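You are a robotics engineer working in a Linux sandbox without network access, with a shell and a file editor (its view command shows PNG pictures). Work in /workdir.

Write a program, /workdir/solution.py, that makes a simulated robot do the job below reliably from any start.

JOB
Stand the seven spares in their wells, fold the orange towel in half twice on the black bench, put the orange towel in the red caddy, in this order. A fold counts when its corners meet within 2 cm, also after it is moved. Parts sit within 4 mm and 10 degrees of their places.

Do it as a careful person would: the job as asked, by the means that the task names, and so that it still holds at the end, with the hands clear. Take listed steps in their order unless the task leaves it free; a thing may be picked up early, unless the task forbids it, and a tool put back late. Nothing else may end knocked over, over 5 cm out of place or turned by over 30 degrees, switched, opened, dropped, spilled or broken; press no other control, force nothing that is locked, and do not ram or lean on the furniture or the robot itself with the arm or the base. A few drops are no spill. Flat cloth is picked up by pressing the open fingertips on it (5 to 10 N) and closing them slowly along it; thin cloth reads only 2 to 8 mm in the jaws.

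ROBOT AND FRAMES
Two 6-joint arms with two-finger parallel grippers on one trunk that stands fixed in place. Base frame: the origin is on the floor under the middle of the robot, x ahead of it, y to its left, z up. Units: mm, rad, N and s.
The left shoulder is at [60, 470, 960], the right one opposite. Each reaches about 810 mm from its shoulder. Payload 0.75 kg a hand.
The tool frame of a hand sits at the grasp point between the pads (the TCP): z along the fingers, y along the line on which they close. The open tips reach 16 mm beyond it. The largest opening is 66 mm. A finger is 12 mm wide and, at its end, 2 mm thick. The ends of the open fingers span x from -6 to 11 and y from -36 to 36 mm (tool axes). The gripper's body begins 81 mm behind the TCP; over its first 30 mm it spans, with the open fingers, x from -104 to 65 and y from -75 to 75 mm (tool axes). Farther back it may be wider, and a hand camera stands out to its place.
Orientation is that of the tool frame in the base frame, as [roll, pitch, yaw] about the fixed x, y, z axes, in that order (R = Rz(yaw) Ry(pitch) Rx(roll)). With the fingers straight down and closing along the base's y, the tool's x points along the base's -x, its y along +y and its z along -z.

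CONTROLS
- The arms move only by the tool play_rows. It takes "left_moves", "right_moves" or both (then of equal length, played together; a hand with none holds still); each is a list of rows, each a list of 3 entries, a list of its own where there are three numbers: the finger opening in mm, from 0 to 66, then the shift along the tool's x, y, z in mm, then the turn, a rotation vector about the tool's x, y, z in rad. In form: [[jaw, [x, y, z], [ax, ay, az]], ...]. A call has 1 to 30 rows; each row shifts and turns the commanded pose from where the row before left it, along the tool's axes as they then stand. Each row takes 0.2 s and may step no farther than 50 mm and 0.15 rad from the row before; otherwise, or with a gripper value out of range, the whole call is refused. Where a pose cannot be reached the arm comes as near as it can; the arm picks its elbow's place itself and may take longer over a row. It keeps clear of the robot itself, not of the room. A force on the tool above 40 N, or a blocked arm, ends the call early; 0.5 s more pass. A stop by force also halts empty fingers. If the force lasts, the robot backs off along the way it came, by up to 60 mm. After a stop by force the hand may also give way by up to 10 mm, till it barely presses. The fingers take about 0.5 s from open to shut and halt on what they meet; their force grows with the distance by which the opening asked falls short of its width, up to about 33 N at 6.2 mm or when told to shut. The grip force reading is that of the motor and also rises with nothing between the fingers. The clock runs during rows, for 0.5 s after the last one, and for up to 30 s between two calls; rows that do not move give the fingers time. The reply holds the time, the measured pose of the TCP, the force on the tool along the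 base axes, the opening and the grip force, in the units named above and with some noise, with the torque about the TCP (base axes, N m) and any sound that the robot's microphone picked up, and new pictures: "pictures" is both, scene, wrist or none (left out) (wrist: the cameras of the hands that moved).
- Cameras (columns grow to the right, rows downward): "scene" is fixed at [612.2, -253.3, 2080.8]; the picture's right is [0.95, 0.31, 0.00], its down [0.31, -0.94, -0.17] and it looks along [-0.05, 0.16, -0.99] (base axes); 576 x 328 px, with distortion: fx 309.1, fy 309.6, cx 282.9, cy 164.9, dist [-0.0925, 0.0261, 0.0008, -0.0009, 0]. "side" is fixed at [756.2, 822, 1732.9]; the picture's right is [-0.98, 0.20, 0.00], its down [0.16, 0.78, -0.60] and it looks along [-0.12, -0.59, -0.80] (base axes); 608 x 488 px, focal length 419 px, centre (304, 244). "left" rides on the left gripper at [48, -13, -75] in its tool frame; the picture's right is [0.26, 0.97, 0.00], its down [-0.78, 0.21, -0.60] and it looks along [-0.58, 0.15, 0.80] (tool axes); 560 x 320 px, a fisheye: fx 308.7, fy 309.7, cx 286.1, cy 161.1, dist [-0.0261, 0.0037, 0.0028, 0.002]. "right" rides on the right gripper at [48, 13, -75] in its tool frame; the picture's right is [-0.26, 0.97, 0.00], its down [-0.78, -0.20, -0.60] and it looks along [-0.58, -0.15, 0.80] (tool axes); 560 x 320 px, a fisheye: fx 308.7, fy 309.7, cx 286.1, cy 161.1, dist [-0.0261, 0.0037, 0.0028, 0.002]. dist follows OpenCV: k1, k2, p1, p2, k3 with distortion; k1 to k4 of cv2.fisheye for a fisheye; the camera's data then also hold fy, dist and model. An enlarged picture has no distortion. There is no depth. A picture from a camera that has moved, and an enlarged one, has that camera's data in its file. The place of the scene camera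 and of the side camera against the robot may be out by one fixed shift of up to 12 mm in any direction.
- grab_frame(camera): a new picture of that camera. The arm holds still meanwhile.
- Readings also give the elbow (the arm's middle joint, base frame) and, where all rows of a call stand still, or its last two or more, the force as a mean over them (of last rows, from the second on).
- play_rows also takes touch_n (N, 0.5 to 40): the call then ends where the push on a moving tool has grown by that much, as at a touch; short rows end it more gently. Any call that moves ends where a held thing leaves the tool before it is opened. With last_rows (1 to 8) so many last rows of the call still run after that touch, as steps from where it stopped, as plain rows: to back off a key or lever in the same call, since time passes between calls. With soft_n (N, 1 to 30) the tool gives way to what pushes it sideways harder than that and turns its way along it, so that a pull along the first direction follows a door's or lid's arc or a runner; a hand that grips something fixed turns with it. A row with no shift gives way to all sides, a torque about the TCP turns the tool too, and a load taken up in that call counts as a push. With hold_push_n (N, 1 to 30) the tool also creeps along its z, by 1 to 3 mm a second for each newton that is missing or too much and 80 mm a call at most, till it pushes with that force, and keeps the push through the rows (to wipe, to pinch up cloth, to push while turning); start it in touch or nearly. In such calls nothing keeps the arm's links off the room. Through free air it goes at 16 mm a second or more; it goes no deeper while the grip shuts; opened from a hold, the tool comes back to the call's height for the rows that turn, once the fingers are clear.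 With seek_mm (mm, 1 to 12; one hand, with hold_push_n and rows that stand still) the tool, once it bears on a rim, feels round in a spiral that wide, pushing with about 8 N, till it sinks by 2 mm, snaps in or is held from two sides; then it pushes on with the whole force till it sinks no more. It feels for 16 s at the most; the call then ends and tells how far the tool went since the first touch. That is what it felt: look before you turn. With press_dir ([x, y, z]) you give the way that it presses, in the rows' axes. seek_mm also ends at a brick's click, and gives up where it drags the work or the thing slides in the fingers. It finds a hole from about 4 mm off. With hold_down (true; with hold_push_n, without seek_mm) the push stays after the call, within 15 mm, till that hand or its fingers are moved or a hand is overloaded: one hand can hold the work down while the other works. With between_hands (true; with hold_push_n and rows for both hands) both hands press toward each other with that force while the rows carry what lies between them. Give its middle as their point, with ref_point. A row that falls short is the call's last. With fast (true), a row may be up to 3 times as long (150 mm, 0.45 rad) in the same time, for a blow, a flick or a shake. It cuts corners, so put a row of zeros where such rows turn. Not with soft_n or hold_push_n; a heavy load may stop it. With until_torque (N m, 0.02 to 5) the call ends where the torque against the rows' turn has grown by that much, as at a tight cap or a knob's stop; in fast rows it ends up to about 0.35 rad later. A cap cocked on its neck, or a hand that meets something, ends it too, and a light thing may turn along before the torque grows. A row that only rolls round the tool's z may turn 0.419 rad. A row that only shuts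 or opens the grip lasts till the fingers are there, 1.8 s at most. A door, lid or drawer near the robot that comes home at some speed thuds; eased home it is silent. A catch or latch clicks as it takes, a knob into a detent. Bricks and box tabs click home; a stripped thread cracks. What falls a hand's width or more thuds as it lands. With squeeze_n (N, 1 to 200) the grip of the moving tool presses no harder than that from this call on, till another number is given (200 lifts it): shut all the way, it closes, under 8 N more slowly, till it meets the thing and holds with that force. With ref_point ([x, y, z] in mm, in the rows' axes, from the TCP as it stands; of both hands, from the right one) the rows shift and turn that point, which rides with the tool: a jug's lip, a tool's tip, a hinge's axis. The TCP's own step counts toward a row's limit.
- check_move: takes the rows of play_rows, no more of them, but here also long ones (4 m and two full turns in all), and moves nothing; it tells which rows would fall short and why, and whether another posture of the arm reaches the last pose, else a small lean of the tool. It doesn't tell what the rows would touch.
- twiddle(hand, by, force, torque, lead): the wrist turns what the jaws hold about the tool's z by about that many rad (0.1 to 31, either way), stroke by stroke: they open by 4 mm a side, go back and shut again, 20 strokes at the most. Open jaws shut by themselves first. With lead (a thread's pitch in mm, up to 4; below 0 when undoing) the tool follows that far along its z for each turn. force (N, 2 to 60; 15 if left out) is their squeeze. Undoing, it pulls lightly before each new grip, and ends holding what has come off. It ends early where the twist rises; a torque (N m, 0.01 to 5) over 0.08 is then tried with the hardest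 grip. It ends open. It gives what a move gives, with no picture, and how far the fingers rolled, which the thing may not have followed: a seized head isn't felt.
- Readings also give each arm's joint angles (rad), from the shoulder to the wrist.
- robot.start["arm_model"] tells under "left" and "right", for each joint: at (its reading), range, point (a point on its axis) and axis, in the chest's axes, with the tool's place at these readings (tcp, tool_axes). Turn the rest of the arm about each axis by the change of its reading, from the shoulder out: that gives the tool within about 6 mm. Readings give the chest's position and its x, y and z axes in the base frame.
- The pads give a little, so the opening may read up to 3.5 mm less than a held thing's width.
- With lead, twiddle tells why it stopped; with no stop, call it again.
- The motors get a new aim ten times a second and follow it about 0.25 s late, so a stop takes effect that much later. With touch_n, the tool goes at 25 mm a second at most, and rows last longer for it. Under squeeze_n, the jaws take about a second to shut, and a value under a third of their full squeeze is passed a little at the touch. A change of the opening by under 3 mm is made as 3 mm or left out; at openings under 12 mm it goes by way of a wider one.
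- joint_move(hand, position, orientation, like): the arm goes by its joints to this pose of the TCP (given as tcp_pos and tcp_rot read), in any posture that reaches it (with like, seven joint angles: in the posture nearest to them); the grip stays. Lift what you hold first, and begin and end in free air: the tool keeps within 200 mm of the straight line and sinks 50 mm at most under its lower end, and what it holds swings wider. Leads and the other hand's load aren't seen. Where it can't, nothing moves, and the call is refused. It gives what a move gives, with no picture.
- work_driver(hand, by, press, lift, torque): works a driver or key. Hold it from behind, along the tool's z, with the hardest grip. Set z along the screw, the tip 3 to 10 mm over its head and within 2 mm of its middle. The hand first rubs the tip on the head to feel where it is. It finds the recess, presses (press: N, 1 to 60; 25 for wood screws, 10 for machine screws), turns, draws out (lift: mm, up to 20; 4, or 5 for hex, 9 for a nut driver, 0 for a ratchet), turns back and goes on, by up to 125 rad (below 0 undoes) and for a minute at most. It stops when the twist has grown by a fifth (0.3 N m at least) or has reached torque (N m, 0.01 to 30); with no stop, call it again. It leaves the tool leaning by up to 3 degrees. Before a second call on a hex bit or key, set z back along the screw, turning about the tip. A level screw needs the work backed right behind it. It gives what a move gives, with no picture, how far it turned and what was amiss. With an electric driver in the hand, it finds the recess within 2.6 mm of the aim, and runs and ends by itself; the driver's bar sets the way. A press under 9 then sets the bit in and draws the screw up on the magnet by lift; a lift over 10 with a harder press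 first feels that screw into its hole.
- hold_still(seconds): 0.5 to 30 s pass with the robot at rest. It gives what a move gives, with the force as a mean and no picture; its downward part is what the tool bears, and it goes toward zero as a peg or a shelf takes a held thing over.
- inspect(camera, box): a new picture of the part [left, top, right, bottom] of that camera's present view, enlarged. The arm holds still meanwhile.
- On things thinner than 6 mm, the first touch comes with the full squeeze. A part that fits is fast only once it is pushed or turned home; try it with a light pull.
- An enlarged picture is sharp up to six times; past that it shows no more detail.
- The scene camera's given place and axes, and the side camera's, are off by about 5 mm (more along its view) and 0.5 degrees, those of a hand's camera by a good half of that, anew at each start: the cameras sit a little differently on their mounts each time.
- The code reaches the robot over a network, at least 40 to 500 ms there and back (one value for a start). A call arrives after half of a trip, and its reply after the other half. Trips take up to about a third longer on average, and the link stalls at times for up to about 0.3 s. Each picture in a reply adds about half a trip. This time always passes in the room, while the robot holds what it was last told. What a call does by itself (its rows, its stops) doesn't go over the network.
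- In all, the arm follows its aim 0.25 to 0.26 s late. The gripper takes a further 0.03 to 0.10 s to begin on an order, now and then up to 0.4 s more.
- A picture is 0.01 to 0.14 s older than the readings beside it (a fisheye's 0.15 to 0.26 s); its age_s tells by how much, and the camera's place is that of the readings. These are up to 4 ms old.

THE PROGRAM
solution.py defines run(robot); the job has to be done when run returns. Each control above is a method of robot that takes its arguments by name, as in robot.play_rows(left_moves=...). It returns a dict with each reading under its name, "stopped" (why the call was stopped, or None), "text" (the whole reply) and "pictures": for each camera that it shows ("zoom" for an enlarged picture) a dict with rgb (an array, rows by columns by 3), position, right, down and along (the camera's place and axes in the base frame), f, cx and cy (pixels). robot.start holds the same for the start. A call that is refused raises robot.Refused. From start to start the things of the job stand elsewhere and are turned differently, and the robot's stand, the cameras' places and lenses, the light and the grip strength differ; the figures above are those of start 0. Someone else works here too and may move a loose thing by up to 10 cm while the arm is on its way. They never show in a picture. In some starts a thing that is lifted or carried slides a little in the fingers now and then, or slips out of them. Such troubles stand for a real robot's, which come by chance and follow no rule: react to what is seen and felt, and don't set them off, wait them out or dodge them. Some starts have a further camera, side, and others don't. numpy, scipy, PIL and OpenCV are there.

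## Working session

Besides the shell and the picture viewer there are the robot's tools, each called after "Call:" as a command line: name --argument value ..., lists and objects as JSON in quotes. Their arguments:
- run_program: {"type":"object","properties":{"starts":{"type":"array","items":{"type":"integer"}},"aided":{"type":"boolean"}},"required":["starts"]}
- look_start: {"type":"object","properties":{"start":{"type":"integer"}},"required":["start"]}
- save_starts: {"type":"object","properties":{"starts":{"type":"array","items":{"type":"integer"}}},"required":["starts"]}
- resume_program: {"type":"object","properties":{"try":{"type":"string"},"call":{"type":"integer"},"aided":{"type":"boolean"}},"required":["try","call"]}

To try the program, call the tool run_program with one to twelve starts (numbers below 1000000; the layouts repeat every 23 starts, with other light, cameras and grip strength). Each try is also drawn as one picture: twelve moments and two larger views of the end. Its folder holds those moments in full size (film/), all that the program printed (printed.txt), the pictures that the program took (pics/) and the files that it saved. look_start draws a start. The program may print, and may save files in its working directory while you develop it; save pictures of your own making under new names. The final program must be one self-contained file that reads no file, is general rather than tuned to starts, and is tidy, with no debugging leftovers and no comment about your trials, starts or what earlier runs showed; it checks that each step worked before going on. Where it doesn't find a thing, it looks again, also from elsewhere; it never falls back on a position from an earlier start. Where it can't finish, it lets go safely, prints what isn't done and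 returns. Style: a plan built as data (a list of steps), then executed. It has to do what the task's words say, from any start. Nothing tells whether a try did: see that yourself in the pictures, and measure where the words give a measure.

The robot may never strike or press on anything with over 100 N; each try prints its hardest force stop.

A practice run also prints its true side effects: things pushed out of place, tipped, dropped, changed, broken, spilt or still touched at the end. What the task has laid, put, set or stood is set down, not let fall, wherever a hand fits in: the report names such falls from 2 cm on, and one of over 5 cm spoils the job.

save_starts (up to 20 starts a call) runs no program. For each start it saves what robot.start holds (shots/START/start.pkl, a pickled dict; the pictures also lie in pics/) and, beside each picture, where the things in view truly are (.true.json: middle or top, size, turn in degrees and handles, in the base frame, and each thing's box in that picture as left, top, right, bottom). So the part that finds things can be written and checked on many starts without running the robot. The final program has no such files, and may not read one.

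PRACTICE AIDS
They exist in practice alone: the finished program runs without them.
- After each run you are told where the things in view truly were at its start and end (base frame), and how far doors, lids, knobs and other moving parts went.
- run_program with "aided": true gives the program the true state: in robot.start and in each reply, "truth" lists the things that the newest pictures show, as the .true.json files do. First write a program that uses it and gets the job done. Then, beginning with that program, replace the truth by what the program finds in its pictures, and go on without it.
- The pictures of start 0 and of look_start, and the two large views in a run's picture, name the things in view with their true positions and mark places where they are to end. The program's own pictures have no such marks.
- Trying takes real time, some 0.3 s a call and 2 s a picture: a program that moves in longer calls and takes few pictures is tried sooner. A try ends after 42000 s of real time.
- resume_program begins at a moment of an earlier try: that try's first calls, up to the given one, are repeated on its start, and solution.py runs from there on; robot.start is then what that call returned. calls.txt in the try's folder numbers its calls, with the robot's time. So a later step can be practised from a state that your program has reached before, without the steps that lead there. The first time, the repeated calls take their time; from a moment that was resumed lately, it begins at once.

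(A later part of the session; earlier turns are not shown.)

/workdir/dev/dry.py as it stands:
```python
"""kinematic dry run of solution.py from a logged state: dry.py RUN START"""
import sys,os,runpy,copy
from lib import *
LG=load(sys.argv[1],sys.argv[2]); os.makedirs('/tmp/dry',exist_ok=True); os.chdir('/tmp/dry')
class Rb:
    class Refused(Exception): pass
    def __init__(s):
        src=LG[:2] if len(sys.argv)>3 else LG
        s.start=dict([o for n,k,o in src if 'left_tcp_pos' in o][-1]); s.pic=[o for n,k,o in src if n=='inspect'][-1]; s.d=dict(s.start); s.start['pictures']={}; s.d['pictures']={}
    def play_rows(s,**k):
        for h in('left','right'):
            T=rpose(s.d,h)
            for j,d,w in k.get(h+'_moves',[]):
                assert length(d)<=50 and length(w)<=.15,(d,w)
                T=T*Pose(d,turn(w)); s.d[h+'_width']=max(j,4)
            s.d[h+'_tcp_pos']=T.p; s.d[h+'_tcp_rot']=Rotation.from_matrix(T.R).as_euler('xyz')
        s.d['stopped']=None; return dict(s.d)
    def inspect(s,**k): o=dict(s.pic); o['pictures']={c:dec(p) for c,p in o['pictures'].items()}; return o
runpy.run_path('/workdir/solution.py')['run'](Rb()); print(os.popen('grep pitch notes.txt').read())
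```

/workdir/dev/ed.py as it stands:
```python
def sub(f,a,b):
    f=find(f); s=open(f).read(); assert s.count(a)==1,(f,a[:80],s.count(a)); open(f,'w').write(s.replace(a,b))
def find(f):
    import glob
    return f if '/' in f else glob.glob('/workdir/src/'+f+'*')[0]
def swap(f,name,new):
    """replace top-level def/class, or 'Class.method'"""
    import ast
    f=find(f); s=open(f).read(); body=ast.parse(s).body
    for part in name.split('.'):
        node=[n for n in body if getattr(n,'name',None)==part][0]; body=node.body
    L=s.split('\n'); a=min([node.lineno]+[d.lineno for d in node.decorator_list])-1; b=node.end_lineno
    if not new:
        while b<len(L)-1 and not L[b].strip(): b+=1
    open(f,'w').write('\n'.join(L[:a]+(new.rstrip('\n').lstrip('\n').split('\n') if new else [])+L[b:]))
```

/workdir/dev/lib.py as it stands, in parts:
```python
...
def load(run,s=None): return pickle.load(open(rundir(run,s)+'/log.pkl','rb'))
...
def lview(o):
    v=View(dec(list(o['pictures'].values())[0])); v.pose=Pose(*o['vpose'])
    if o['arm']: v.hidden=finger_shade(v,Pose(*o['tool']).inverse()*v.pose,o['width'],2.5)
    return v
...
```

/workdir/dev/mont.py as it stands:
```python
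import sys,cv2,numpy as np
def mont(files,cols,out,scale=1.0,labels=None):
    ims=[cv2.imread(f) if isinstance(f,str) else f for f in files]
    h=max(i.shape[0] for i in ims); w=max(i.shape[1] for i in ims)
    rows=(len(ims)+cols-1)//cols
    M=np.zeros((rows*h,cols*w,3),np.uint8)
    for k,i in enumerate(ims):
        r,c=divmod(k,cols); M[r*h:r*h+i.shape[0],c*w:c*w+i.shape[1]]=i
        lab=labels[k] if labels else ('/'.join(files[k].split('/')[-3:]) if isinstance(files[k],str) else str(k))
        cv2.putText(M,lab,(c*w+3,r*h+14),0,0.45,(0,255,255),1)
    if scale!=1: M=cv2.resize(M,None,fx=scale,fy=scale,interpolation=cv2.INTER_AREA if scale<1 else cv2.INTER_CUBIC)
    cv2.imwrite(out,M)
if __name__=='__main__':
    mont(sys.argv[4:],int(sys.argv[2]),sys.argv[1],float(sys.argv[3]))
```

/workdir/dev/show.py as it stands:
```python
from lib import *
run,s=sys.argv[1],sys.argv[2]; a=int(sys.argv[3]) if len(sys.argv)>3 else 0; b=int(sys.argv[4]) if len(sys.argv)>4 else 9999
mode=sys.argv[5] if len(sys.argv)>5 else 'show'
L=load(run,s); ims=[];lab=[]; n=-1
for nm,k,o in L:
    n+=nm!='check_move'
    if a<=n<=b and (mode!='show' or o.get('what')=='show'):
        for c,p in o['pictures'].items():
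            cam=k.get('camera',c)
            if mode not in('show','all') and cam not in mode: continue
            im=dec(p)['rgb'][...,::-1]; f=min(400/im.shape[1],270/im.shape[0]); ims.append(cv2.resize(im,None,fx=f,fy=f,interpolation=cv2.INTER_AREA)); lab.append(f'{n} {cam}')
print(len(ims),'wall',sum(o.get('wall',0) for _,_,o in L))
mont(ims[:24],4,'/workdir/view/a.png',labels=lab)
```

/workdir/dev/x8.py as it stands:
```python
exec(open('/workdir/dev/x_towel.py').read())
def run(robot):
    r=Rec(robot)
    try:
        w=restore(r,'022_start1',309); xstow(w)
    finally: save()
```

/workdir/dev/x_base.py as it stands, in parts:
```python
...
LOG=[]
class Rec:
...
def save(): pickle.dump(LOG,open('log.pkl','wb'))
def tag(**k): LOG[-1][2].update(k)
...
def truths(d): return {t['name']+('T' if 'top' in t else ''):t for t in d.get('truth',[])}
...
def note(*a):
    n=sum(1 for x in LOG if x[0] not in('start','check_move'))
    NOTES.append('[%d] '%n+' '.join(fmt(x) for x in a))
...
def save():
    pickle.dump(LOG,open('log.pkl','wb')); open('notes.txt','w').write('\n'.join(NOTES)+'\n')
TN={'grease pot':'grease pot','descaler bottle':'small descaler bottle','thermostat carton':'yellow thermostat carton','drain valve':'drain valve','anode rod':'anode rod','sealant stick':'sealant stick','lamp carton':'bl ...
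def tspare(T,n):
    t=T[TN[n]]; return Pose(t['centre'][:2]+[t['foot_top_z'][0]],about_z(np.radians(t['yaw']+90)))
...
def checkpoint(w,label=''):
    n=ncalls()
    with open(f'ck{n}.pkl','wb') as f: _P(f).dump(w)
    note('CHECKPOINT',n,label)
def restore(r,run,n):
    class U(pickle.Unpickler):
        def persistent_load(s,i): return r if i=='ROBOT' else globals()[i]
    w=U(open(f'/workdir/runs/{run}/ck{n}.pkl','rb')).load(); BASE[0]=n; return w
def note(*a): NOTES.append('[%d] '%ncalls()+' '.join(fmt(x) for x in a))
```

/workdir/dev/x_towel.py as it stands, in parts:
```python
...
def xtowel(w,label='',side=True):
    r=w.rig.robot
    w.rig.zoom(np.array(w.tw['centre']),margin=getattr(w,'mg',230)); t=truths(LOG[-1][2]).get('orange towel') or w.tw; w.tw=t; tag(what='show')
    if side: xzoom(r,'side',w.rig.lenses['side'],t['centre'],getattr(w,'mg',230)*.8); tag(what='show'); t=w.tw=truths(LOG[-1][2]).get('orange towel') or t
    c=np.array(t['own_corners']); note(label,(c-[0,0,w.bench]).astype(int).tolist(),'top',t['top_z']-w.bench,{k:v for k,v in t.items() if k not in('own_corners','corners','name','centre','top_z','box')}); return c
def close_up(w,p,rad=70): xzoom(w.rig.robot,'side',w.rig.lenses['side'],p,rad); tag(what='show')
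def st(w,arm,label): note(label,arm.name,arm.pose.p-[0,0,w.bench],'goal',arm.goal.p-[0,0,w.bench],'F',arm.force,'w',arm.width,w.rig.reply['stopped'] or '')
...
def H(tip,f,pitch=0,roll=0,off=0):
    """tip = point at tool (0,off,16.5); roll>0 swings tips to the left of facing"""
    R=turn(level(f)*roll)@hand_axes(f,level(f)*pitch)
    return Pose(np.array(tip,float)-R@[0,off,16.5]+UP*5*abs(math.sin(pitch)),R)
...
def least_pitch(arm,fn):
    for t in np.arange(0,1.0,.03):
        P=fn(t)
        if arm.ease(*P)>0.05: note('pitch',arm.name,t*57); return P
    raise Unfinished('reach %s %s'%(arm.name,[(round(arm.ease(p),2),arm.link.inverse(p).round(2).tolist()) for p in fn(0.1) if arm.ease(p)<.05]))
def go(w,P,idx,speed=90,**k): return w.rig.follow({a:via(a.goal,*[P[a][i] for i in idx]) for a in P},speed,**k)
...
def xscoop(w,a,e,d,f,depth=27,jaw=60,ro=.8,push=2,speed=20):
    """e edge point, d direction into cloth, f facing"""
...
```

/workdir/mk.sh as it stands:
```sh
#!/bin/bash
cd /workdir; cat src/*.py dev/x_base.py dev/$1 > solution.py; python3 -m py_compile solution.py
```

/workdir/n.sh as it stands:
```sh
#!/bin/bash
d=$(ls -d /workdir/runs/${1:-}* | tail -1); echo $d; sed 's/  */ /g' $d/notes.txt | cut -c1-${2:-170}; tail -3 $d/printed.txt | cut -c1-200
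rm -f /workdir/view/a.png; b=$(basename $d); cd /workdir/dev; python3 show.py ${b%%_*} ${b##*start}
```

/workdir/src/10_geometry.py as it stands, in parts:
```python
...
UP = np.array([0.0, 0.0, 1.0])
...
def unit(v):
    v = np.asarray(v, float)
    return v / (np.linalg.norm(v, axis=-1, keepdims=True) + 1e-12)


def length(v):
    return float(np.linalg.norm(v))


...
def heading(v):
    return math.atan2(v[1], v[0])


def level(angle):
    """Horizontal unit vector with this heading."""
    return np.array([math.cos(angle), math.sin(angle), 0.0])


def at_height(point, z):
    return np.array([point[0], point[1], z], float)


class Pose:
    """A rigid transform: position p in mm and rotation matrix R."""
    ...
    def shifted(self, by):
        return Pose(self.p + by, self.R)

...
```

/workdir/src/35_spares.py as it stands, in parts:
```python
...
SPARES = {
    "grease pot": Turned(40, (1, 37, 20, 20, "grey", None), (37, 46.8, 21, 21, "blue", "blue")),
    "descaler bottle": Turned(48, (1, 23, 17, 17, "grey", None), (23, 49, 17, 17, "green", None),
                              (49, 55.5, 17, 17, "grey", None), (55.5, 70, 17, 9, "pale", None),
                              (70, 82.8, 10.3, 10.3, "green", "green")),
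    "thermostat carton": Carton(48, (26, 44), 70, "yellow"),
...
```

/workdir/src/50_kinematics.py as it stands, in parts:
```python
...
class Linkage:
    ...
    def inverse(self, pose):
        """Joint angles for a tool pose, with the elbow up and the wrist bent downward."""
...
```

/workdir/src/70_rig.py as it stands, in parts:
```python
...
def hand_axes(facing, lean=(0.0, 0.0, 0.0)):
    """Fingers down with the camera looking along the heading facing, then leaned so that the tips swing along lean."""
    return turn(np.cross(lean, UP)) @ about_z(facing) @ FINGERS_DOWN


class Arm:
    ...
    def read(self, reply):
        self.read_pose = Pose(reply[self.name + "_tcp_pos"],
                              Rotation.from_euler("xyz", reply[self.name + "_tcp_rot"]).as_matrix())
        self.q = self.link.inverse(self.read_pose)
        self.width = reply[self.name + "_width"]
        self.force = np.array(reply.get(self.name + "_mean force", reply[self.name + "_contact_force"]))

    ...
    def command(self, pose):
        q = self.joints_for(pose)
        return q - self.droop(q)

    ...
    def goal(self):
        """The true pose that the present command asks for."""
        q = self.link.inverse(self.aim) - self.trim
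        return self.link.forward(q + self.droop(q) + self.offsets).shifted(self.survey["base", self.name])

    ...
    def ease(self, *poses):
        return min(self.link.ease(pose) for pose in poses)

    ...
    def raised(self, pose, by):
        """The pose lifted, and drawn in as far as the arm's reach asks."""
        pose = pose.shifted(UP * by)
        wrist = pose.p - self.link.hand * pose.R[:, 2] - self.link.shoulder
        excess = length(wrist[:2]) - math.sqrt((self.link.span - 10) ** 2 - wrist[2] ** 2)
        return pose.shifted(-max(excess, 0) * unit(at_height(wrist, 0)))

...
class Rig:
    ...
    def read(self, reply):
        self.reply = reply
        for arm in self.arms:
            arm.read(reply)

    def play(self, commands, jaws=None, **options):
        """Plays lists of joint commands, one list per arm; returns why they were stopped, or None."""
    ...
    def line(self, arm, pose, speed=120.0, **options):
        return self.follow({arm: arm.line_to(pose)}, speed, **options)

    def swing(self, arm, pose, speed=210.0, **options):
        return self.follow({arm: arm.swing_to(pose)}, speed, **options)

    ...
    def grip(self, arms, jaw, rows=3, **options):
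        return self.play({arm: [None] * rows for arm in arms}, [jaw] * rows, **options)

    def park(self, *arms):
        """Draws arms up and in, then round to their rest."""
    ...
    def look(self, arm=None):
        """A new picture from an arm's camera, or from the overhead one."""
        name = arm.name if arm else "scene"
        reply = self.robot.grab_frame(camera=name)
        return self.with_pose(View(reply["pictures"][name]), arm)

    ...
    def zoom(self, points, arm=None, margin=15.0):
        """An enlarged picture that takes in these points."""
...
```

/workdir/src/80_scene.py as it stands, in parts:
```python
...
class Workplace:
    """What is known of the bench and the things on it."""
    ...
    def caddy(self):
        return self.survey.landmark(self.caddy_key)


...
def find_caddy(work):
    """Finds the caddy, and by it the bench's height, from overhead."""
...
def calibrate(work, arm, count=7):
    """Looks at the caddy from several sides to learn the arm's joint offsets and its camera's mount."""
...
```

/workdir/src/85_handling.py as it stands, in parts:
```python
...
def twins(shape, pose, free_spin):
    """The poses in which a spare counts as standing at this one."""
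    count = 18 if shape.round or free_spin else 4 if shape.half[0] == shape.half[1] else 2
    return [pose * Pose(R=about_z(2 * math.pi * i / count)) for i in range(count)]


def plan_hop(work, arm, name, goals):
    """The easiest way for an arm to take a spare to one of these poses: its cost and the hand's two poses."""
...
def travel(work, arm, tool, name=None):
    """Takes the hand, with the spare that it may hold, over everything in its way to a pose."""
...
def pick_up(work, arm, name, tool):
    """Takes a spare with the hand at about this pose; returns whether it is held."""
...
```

View /workdir/view/a.png

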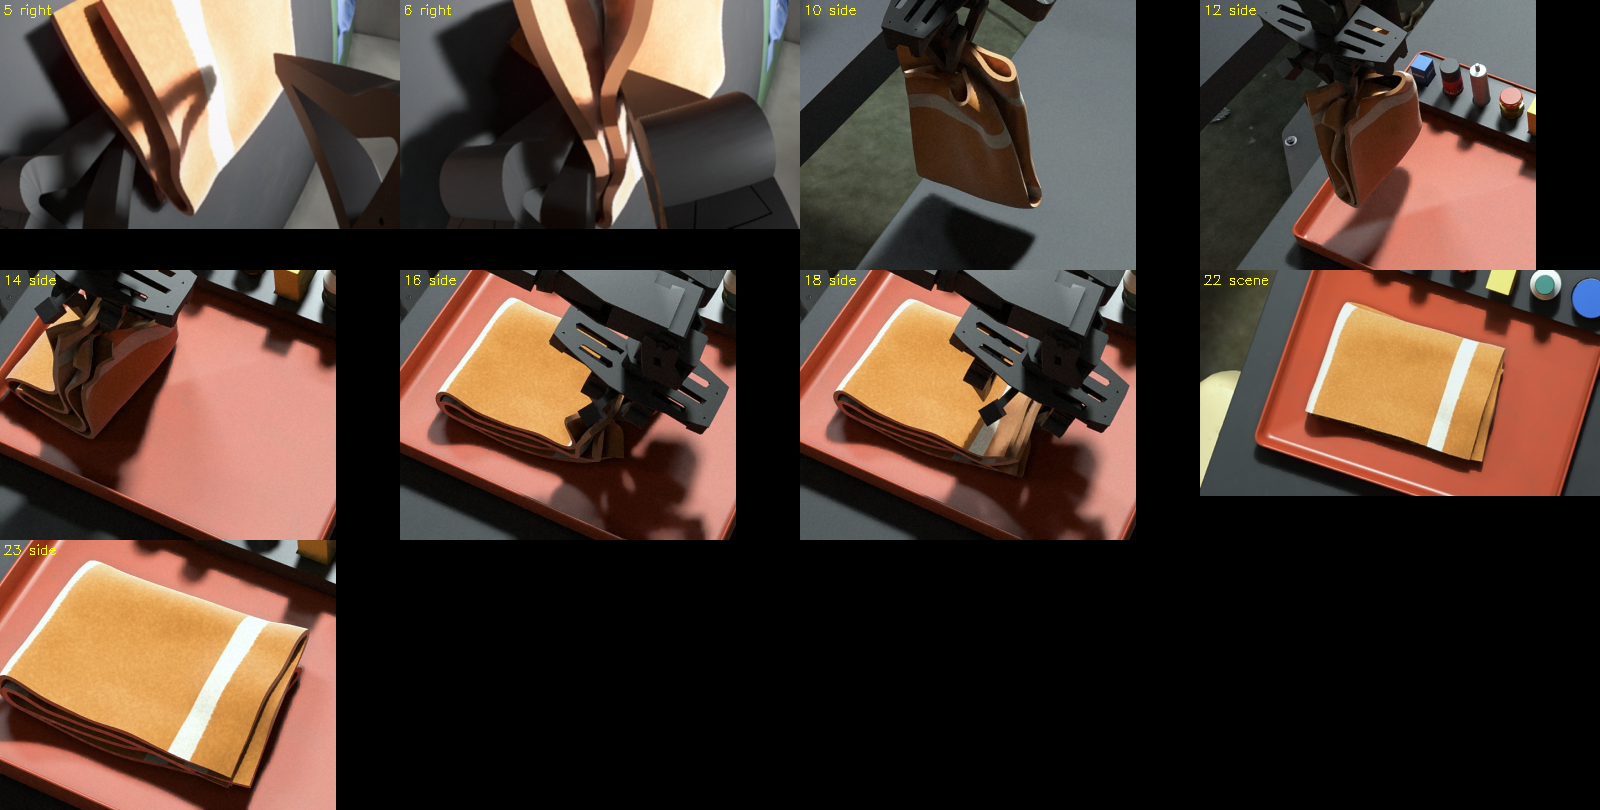

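```bash
cd /workdir/dev && python3 - <<'E'
from ed import *
f='/workdir/dev/x_towel.py'
swap(f,'xfold2','''
def xfold2(w,inset=50,far=20,lean=0.0,high=False):
    rig=w.rig; L,R=w.arms; b=w.bench; c=np.array(w.tw['own_corners'])
    v=unit(at_height(c[2]+c[3]-c[0]-c[1],0)); u=np.cross(v,UP); f=heading(u); w.v=v
    e=at_height((c[2]+c[3])/2+u*inset,b); xscoop(w,L,e,-v,f,30,66,.9,2,60)
    end=at_height((c[0]+c[1])/2+u*inset,b); drag=max(350-w.caddy.inverse()(end)[1],far-end[1])
    rig.line(L,H(e-v*15+UP*20,f,0,-.7),50)
    if high:
        n=end+v*drag; P=[H(e-v*40+UP*200,f,0,-.3),H(n+v*90+UP*385,f,0,-.3),H(n+v*60+UP*350,f,0,-.3),H(n+v*290+UP*120,f,0,0)]; note('pitch ease',L.ease(*P)); go(w,{L:P},[0,1]); close_up(w,n+UP*200,220); go(w,{L:P},[2,3])
    else: rig.line(L,H(e+v*(drag-27)+UP*20,f,0,-.7),100)
    w.tw['centre']=end+v*(drag+150); c=xtowel(w,'dragged',False)
    end=at_height((c[0]+c[1])/2+u*inset,b)
    ro=next((x for x in np.arange(lean,0,-.05) if L.ease(H(end-v*5+UP*25,f,0,x))>0.03),0)
    P=[H(end+v*290+UP*100,f,0,-.3*(not high)),H(end+v*200+UP*175,f),H(end+v*110+UP*100,f,0,ro/2),H(end+v*45+UP*40,f,0,ro),H(end+v*31+UP*20,f,0,ro)]; note('pitch ease',ro,L.ease(*P))
    go(w,{L:P},[0,1,2]); go(w,{L:P},[3,4],60,touching=True); close_up(w,end+v*50,100); st(w,L,'end')
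    rig.play({L:[L.command(L.goal.shifted(UP*18*math.sin(ro)))]*3},[36]*3); rig.line(L,H(end-v*25+UP*36,f,0,ro/2),40); rig.line(L,H(end+UP*140,f)); rig.park(L)
    w.tw['centre']=end+v*100; w.mg=130; xtowel(w,'fold2'); checkpoint(w)
def xrub(w,a,p,by,f,push=4):
    rig=w.rig; a.jaw=0; P=least_pitch(a,lambda t:[H(p+UP*z,f,t) for z in(120,30,12)])
    rig.swing(a,P[0]); go(w,{a:P},[1,2],80); dn=lambda:(-a.aim.R[2]).tolist()
    rig.play({a:[None]*6},hold_push_n=push,press_dir=dn()); st(w,a,'rub')
    rig.line(a,a.goal.shifted(by),20,touching=True,hold_push_n=push,press_dir=dn()); st(w,a,'rubbed')
    rig.line(a,a.goal.shifted(UP*30),40); rig.line(a,P[0]); rig.park(a)
''')
open('x8.py','w').write('''exec(open('/workdir/dev/x_towel.py').read())
def run(robot):
    r=Rec(robot)
    try:
        w=restore(r,'022_start1',289); L,R=w.arms; c=np.array(w.tw['own_corners']); U,V=w.caddy.R[:,0],w.caddy.R[:,1]
        xrub(w,R,at_height(c[0]+U*22+V*50,w.bench),-V*16,heading(V)); xtowel(w,'rubbed')
        xfold2(w,45,110,.7)
    finally: save()
''')
E
cd .. && ./mk.sh x8.py && cd dev && python3 dry.py 22 1 2>&1 | tail -3
```

```text
[289] pitch right 0.00
[309] pitch ease 0 -3.29
```

Call:
resume_program --try "022_start1" --call 289 --aided true

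```text
start 1: the program ran to its end; ended at 703 s after 27 calls; force stops 0; side effects: none; picture: runs/024_start1/film.png
truly, at the start (base frame, mm): grease pot middle [610.0, 338.0, 768.0], turned 177.0 degrees; small descaler bottle middle [305.0, 315.0, 786.0], turned -118.0 degrees; yellow thermostat carton middle [424.0, 337.0, 779.0], turned -13.0 degrees; drain valve middle [415.0, 518.0, 772.0], turned 112.0 degrees; anode rod middle [431.0, 416.0, 793.0], turned -47.0 degrees; sealant stick middle [583.0, 497.0, 780.0], turned -133.0 degrees; blue lamp carton middle [466.0, 515.0, 772.0], turned 95.0 degrees; orange towel middle [422.0, 80.0, 749.0], its own corners [[326.0, -136.0, 747.0], [576.0, -98.0, 750.0], [514.0, 295.0, 747.0], [272.0, 259.0, 747.0]], 97% lying open; black bench top [631.0, 43.0, 744.0], turned -85.0 degrees; red caddy top [530.0, -363.0, 748.0], turned -85.0 degrees; red caddy middle [527.0, -327.0, 759.0], turned -85.0 degrees
truly, at the end (base frame, mm): grease pot middle [656.0, -205.0, 772.0], turned 75.0 degrees; small descaler bottle middle [604.0, -209.0, 790.0], turned 174.0 degrees; yellow thermostat carton middle [557.0, -214.0, 783.0], turned -85.0 degrees; drain valve middle [510.0, -218.0, 776.0], turned -2.0 degrees; anode rod middle [465.0, -221.0, 797.0], turned -126.0 degrees; sealant stick middle [422.0, -224.0, 784.0], turned 134.0 degrees; blue lamp carton middle [378.0, -228.0, 776.0], turned 5.0 degrees; orange towel middle [396.0, 209.0, 757.0], its own corners [[336.0, 114.0, 753.0], [343.0, 113.0, 747.0], [341.0, 121.0, 772.0], [336.0, 106.0, 761.0]], 27% lying open; black bench top [631.0, 43.0, 744.0], turned -85.0 degrees; red caddy top [531.0, -363.0, 748.0], turned -85.0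 degrees
```

```bash
cd /workdir && ./n.sh 024 200
```

```text
/workdir/runs/024_start1
[289] pitch right 0.00
[292] rub right [397.9 -94.6 22. ] goal [397.9 -94.5 22. ] F [-0.7 -0.2 4.1] w 0.00 
[293] rubbed right [ 396.6 -102. 21.9] goal [ 396.6 -101.9 21.9] F [1.8 7.4 5.3] w 0.00 
[298] rubbed ((378 -153 5) (379 -137 0) (354 252 0) (344 244 3)) top 21.96 {'lies_open': 0.52}
[302] down left [392.4 258.5 36.8] goal [392.3 258.3 36.8] F [-3.1 1.7 4.6] w 65.50 
[302] [-2.5 15.2 -0.1]
[303] in left [399.3 213.9 39.6] goal [399.2 213.8 39.6] F [-1.8 1.7 1.5] w 66.00 
[303] [ 4.6 -29. 2.8]
[304] shut left [394.5 221.7 22.1] goal [395.9 222.3 26.1] F [ 0.3 -0. 0. ] w 7.00 
[307] dragged ((336 113 6) (343 113 0) (332 477 21) (327 482 53)) top 53.96 {'lies_open': 0.5}
[307] pitch ease 0.50 0.19
[310] end left [385.3 140. 39. ] goal [382.7 139.4 34.4] F [-3.5 4.9 1.3] w 6.50 
[316] fold2 ((336 114 6) (343 113 0) (341 121 25) (336 106 14)) top 34.96 {'lies_open': 0.27}
[316] CHECKPOINT 316 
8 wall 123.11329197883606
```

View /workdir/view/a.png

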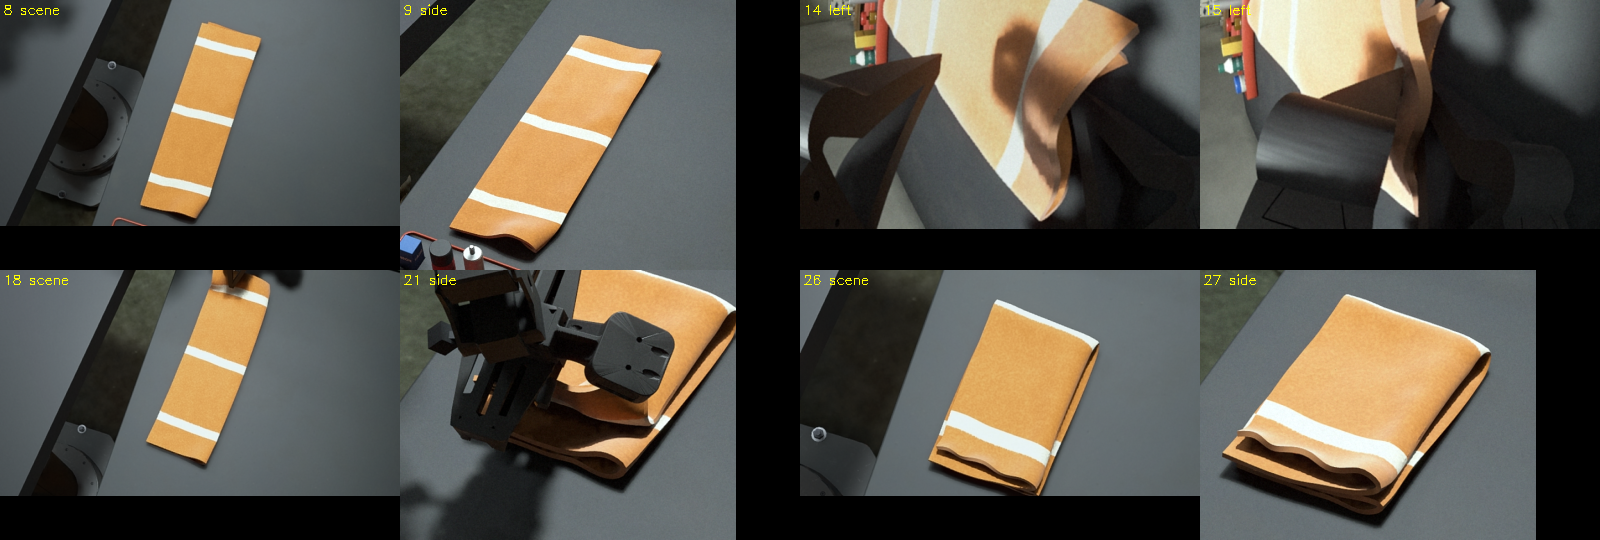

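```bash
cd /workdir/dev && cat > x8.py <<'E'
exec(open('/workdir/dev/x_towel.py').read())
def run(robot):
    r=Rec(robot)
    try:
        w=restore(r,'024_start1',316); rig=w.rig; L,R=w.arms; U,V=w.caddy.R[:,0],w.caddy.R[:,1]; b=w.bench
        r.hold_still(seconds=30); c=xtowel(w,'waited',False)
        xrub(w,L,at_height(c[2]+U*22+V*45,b+18),-V*16,heading(-V),2); c=xtowel(w,'rubbed')
        e=at_height(c[3]+U*10,b); P=least_pitch(L,lambda t:[H(e+V*s+UP*z,heading(-V),t) for s,z in((-25,120),(-25,9),(5,9))])
        rig.swing(L,P[0]); go(w,{L:P},[1],80); go(w,{L:P},[2],20,touching=True); st(w,L,'pushed'); close_up(w,e,60); go(w,{L:P},[1,0],60); rig.park(L); c=xtowel(w,'pushed')
    finally: save()
E
cd .. && ./mk.sh x8.py
```

```text
(no output)
```

Call:
resume_program --try "024_start1" --call 316 --aided true

```text
start 1: the program ran to its end; ended at 775 s after 19 calls; force stops 0; side effects: none; picture: runs/025_start1/film.png
truly, at the start (base frame, mm): grease pot middle [610.0, 338.0, 768.0], turned 177.0 degrees; small descaler bottle middle [305.0, 315.0, 786.0], turned -118.0 degrees; yellow thermostat carton middle [424.0, 337.0, 779.0], turned -13.0 degrees; drain valve middle [415.0, 518.0, 772.0], turned 112.0 degrees; anode rod middle [431.0, 416.0, 793.0], turned -47.0 degrees; sealant stick middle [583.0, 497.0, 780.0], turned -133.0 degrees; blue lamp carton middle [466.0, 515.0, 772.0], turned 95.0 degrees; orange towel middle [422.0, 80.0, 749.0], its own corners [[326.0, -136.0, 747.0], [576.0, -98.0, 750.0], [514.0, 295.0, 747.0], [272.0, 259.0, 747.0]], 97% lying open; black bench top [631.0, 43.0, 744.0], turned -85.0 degrees; red caddy top [530.0, -363.0, 748.0], turned -85.0 degrees; red caddy middle [527.0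, -327.0, 759.0], turned -85.0 degrees
truly, at the end (base frame, mm): grease pot middle [656.0, -205.0, 772.0], turned 75.0 degrees; small descaler bottle middle [604.0, -209.0, 790.0], turned 174.0 degrees; yellow thermostat carton middle [557.0, -214.0, 783.0], turned -85.0 degrees; drain valve middle [510.0, -218.0, 776.0], turned -2.0 degrees; anode rod middle [465.0, -221.0, 797.0], turned -126.0 degrees; sealant stick middle [422.0, -224.0, 784.0], turned 134.0 degrees; blue lamp carton middle [378.0, -228.0, 776.0], turned 5.0 degrees; orange towel middle [396.0, 209.0, 757.0], its own corners [[336.0, 118.0, 753.0], [343.0, 114.0, 747.0], [339.0, 119.0, 769.0], [338.0, 114.0, 763.0]], 26% lying open; black bench top [631.0, 43.0, 744.0], turned -85.0 degrees; red caddy top [531.0, -363.0, 748.0], turned -85.0 degrees
```

```bash
cd /workdir && ./n.sh 025 200
```

```text
/workdir/runs/025_start1
[318] waited ((336 114 6) (343 113 0) (341 121 25) (336 106 14)) top 34.96 {'lies_open': 0.27}
[318] pitch left 0.00
[321] rub left [360. 167.3 42.3] goal [359.9 167.3 42.2] F [ 0.2 -0.3 1.1] w 0.00 
[322] rubbed left [360.5 158.2 29.4] goal [360.4 158.2 29.3] F [-2.3 3.5 2.8] w 0.00 
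[327] rubbed ((336 114 6) (343 113 0) (340 118 21) (336 105 14)) top 33.96 {'lies_open': 0.27}
[327] pitch left 0.00
[330] pushed left [344.7 109.3 24.3] goal [345.3 110.8 25.4] F [ 1.2 -3.7 0.5] w 0.00 
[335] pushed ((336 118 6) (343 114 0) (339 119 22) (338 114 16)) top 33.96 {'lies_open': 0.26}
6 wall 56.441582679748535
```

View /workdir/view/a.png

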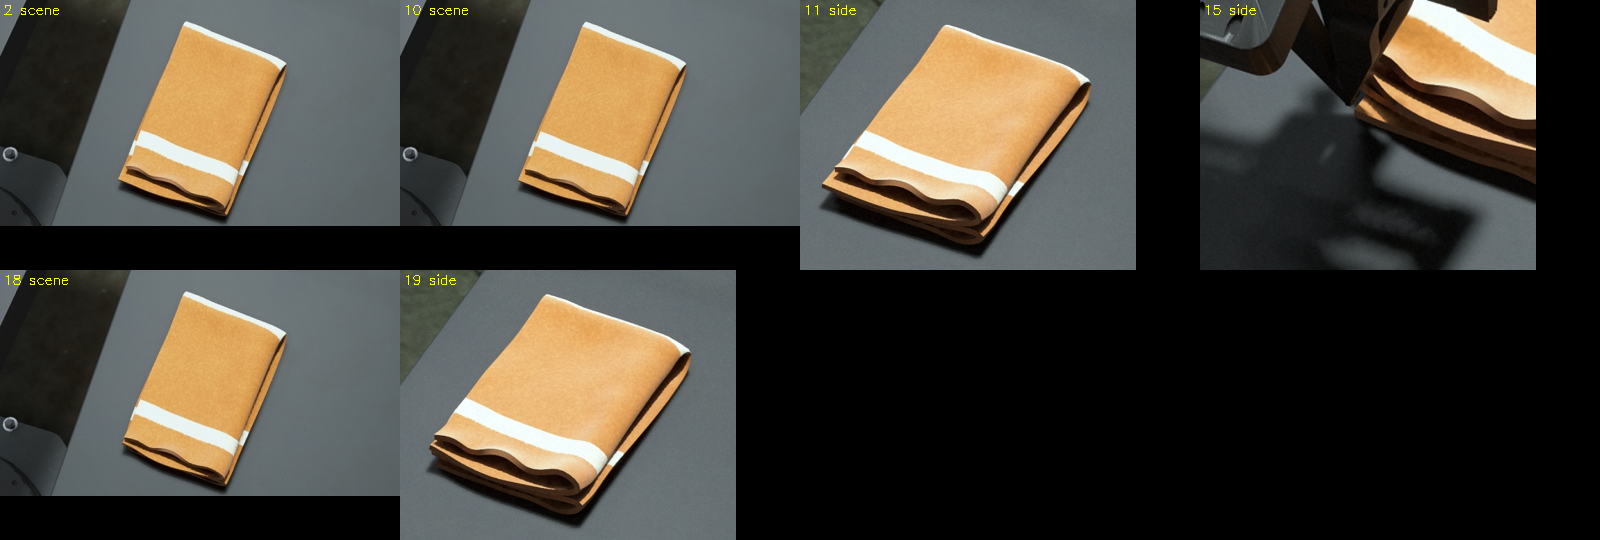

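```bash
cd /workdir/dev && python3 - <<'E'
from lib import *
L=load(11,1); ims=[]
for n,k,o in L:
    if o.get('what')=='tile':
        v=lview(o); print(k,v.size,v.focal,o['wall']); ims.append(v.rgb[...,::-1])
mont(ims,3,'/workdir/view/a.png')
import collections
t=collections.defaultdict(list)
for n,k,o in L[1:]: t[n,k.get('camera')].append(o['wall'])
for k,v in t.items(): print(k,len(v),np.mean(v))
E
```

```text
{'camera': 'scene', 'box': [176, 125, 272, 203]} [576 326] [1361.9 1361.9] 0.6692442893981934
{'camera': 'scene', 'box': [236, 149, 332, 228]} [576 326] [1352.7 1352.7] 0.6030120849609375
{'camera': 'scene', 'box': [199, 73, 295, 148]} [576 326] [1407.8 1407.8] 0.6371755599975586
{'camera': 'scene', 'box': [258, 95, 354, 172]} [576 326] [1382.1 1382.1] 0.634915828704834
{'camera': 'scene', 'box': [222, 25, 318, 96]} [576 326] [1458.7 1458.7] 0.6826698780059814
{'camera': 'scene', 'box': [279, 46, 375, 119]} [576 326] [1424.4 1424.4] 0.6876459121704102
('play_rows', None) 199 1.988362778371303
('grab_frame', 'scene') 2 0.7220273017883301
('inspect', 'scene') 7 0.6853341034480503
('grab_frame', 'right') 34 1.104460274471956
('grab_frame', 'left') 24 1.0610484778881073
('inspect', 'left') 3 1.2977787653605144
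```

View /workdir/view/a.png

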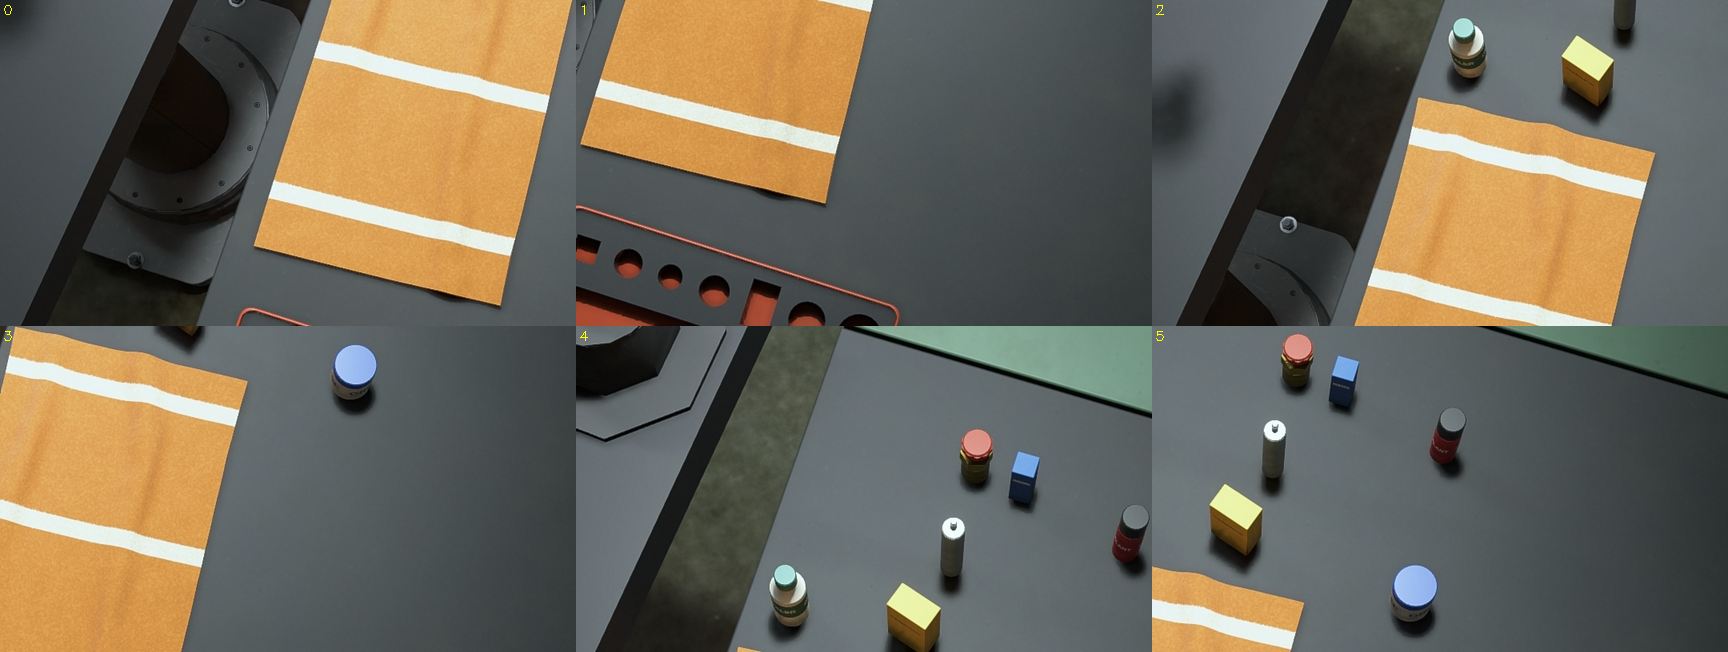

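```bash
cd /workdir/dev && cat > x9.py <<'E'
def tiles(w,label):
    for y in(-60,170,400,630,860):
        for x in(-40,310): w.rig.zoom(w.caddy([x,y,30]),margin=175); tag(what='tile',phase=label,caddy=(w.caddy.p,w.caddy.R))
def run(robot):
    r=Rec(robot); rnd=np.random.default_rng(int(abs(robot.start['left_tcp_pos'][0])*10))
    try:
        w=Workplace(r); S=w.survey; rig=w.rig; L,R=w.arms; T=truths(robot.start)
        find_caddy(w); calibrate(w,L,5); rig.park(L)
        rig.look(); T.update(truths(LOG[-1][2])); tag(what='wide',caddy=(w.caddy.p,w.caddy.R)); tiles(w,0)
        w.spares={n:Pose(at_height(tspare(T,n).p,w.bench),tspare(T,n).R) for n in SPARES}
        for n in rnd.permutation(list(SPARES)):
            n=str(n); sh=SPARES[n]; t=T[TN[n]]
            if t['tilt']>10 or t['centre'][2]<700: continue
            w.spares[n]=Pose(at_height(tspare(T,n).p,w.bench),tspare(T,n).R)
            cost,a,b=plan_hop(w,L,n,twins(sh,w.spares[n],False))
            if a is None: note('noplan',n); continue
            L.jaw=66; travel(w,L,L.raised(a,w.bench+135-a.p[2])); rig.look(L); tag(what='high',name=n); T.update(truths(LOG[-1][2]))
            if length(np.subtract(T[TN[n]]['centre'],t['centre']))>3: note('MOVED',n,t,T[TN[n]]); continue
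            pick_up(w,L,n,a); note('TRUE',truths(LOG[-1][2]).get(TN[n]))
            p=np.array([rnd.uniform(420,540),rnd.uniform(130,450),w.bench+125]); f=heading(p-L.link.shoulder)+rnd.uniform(-1,1)
            rig.line(L,L.raised(L.goal,80)); rig.swing(L,Pose(p+UP*30,hand_axes(f))); rig.line(L,Pose(p-UP*25,hand_axes(f,level(f+rnd.choice([-1.57,1.57]))*.6))); rig.grip([L],66); rig.line(L,Pose(p+UP*50,hand_axes(f)),rest=5)
            rig.look(L); tag(what='dropped',name=n); T.update(truths(LOG[-1][2])); note('DROPPED',T[TN[n]]); w.spares[n]=Pose(at_height(T[TN[n]]['centre'],w.bench))
        rig.park(L); tiles(w,1)
    finally: save()
E
cd .. && ./mk.sh x9.py
```

```text
(no output)
```

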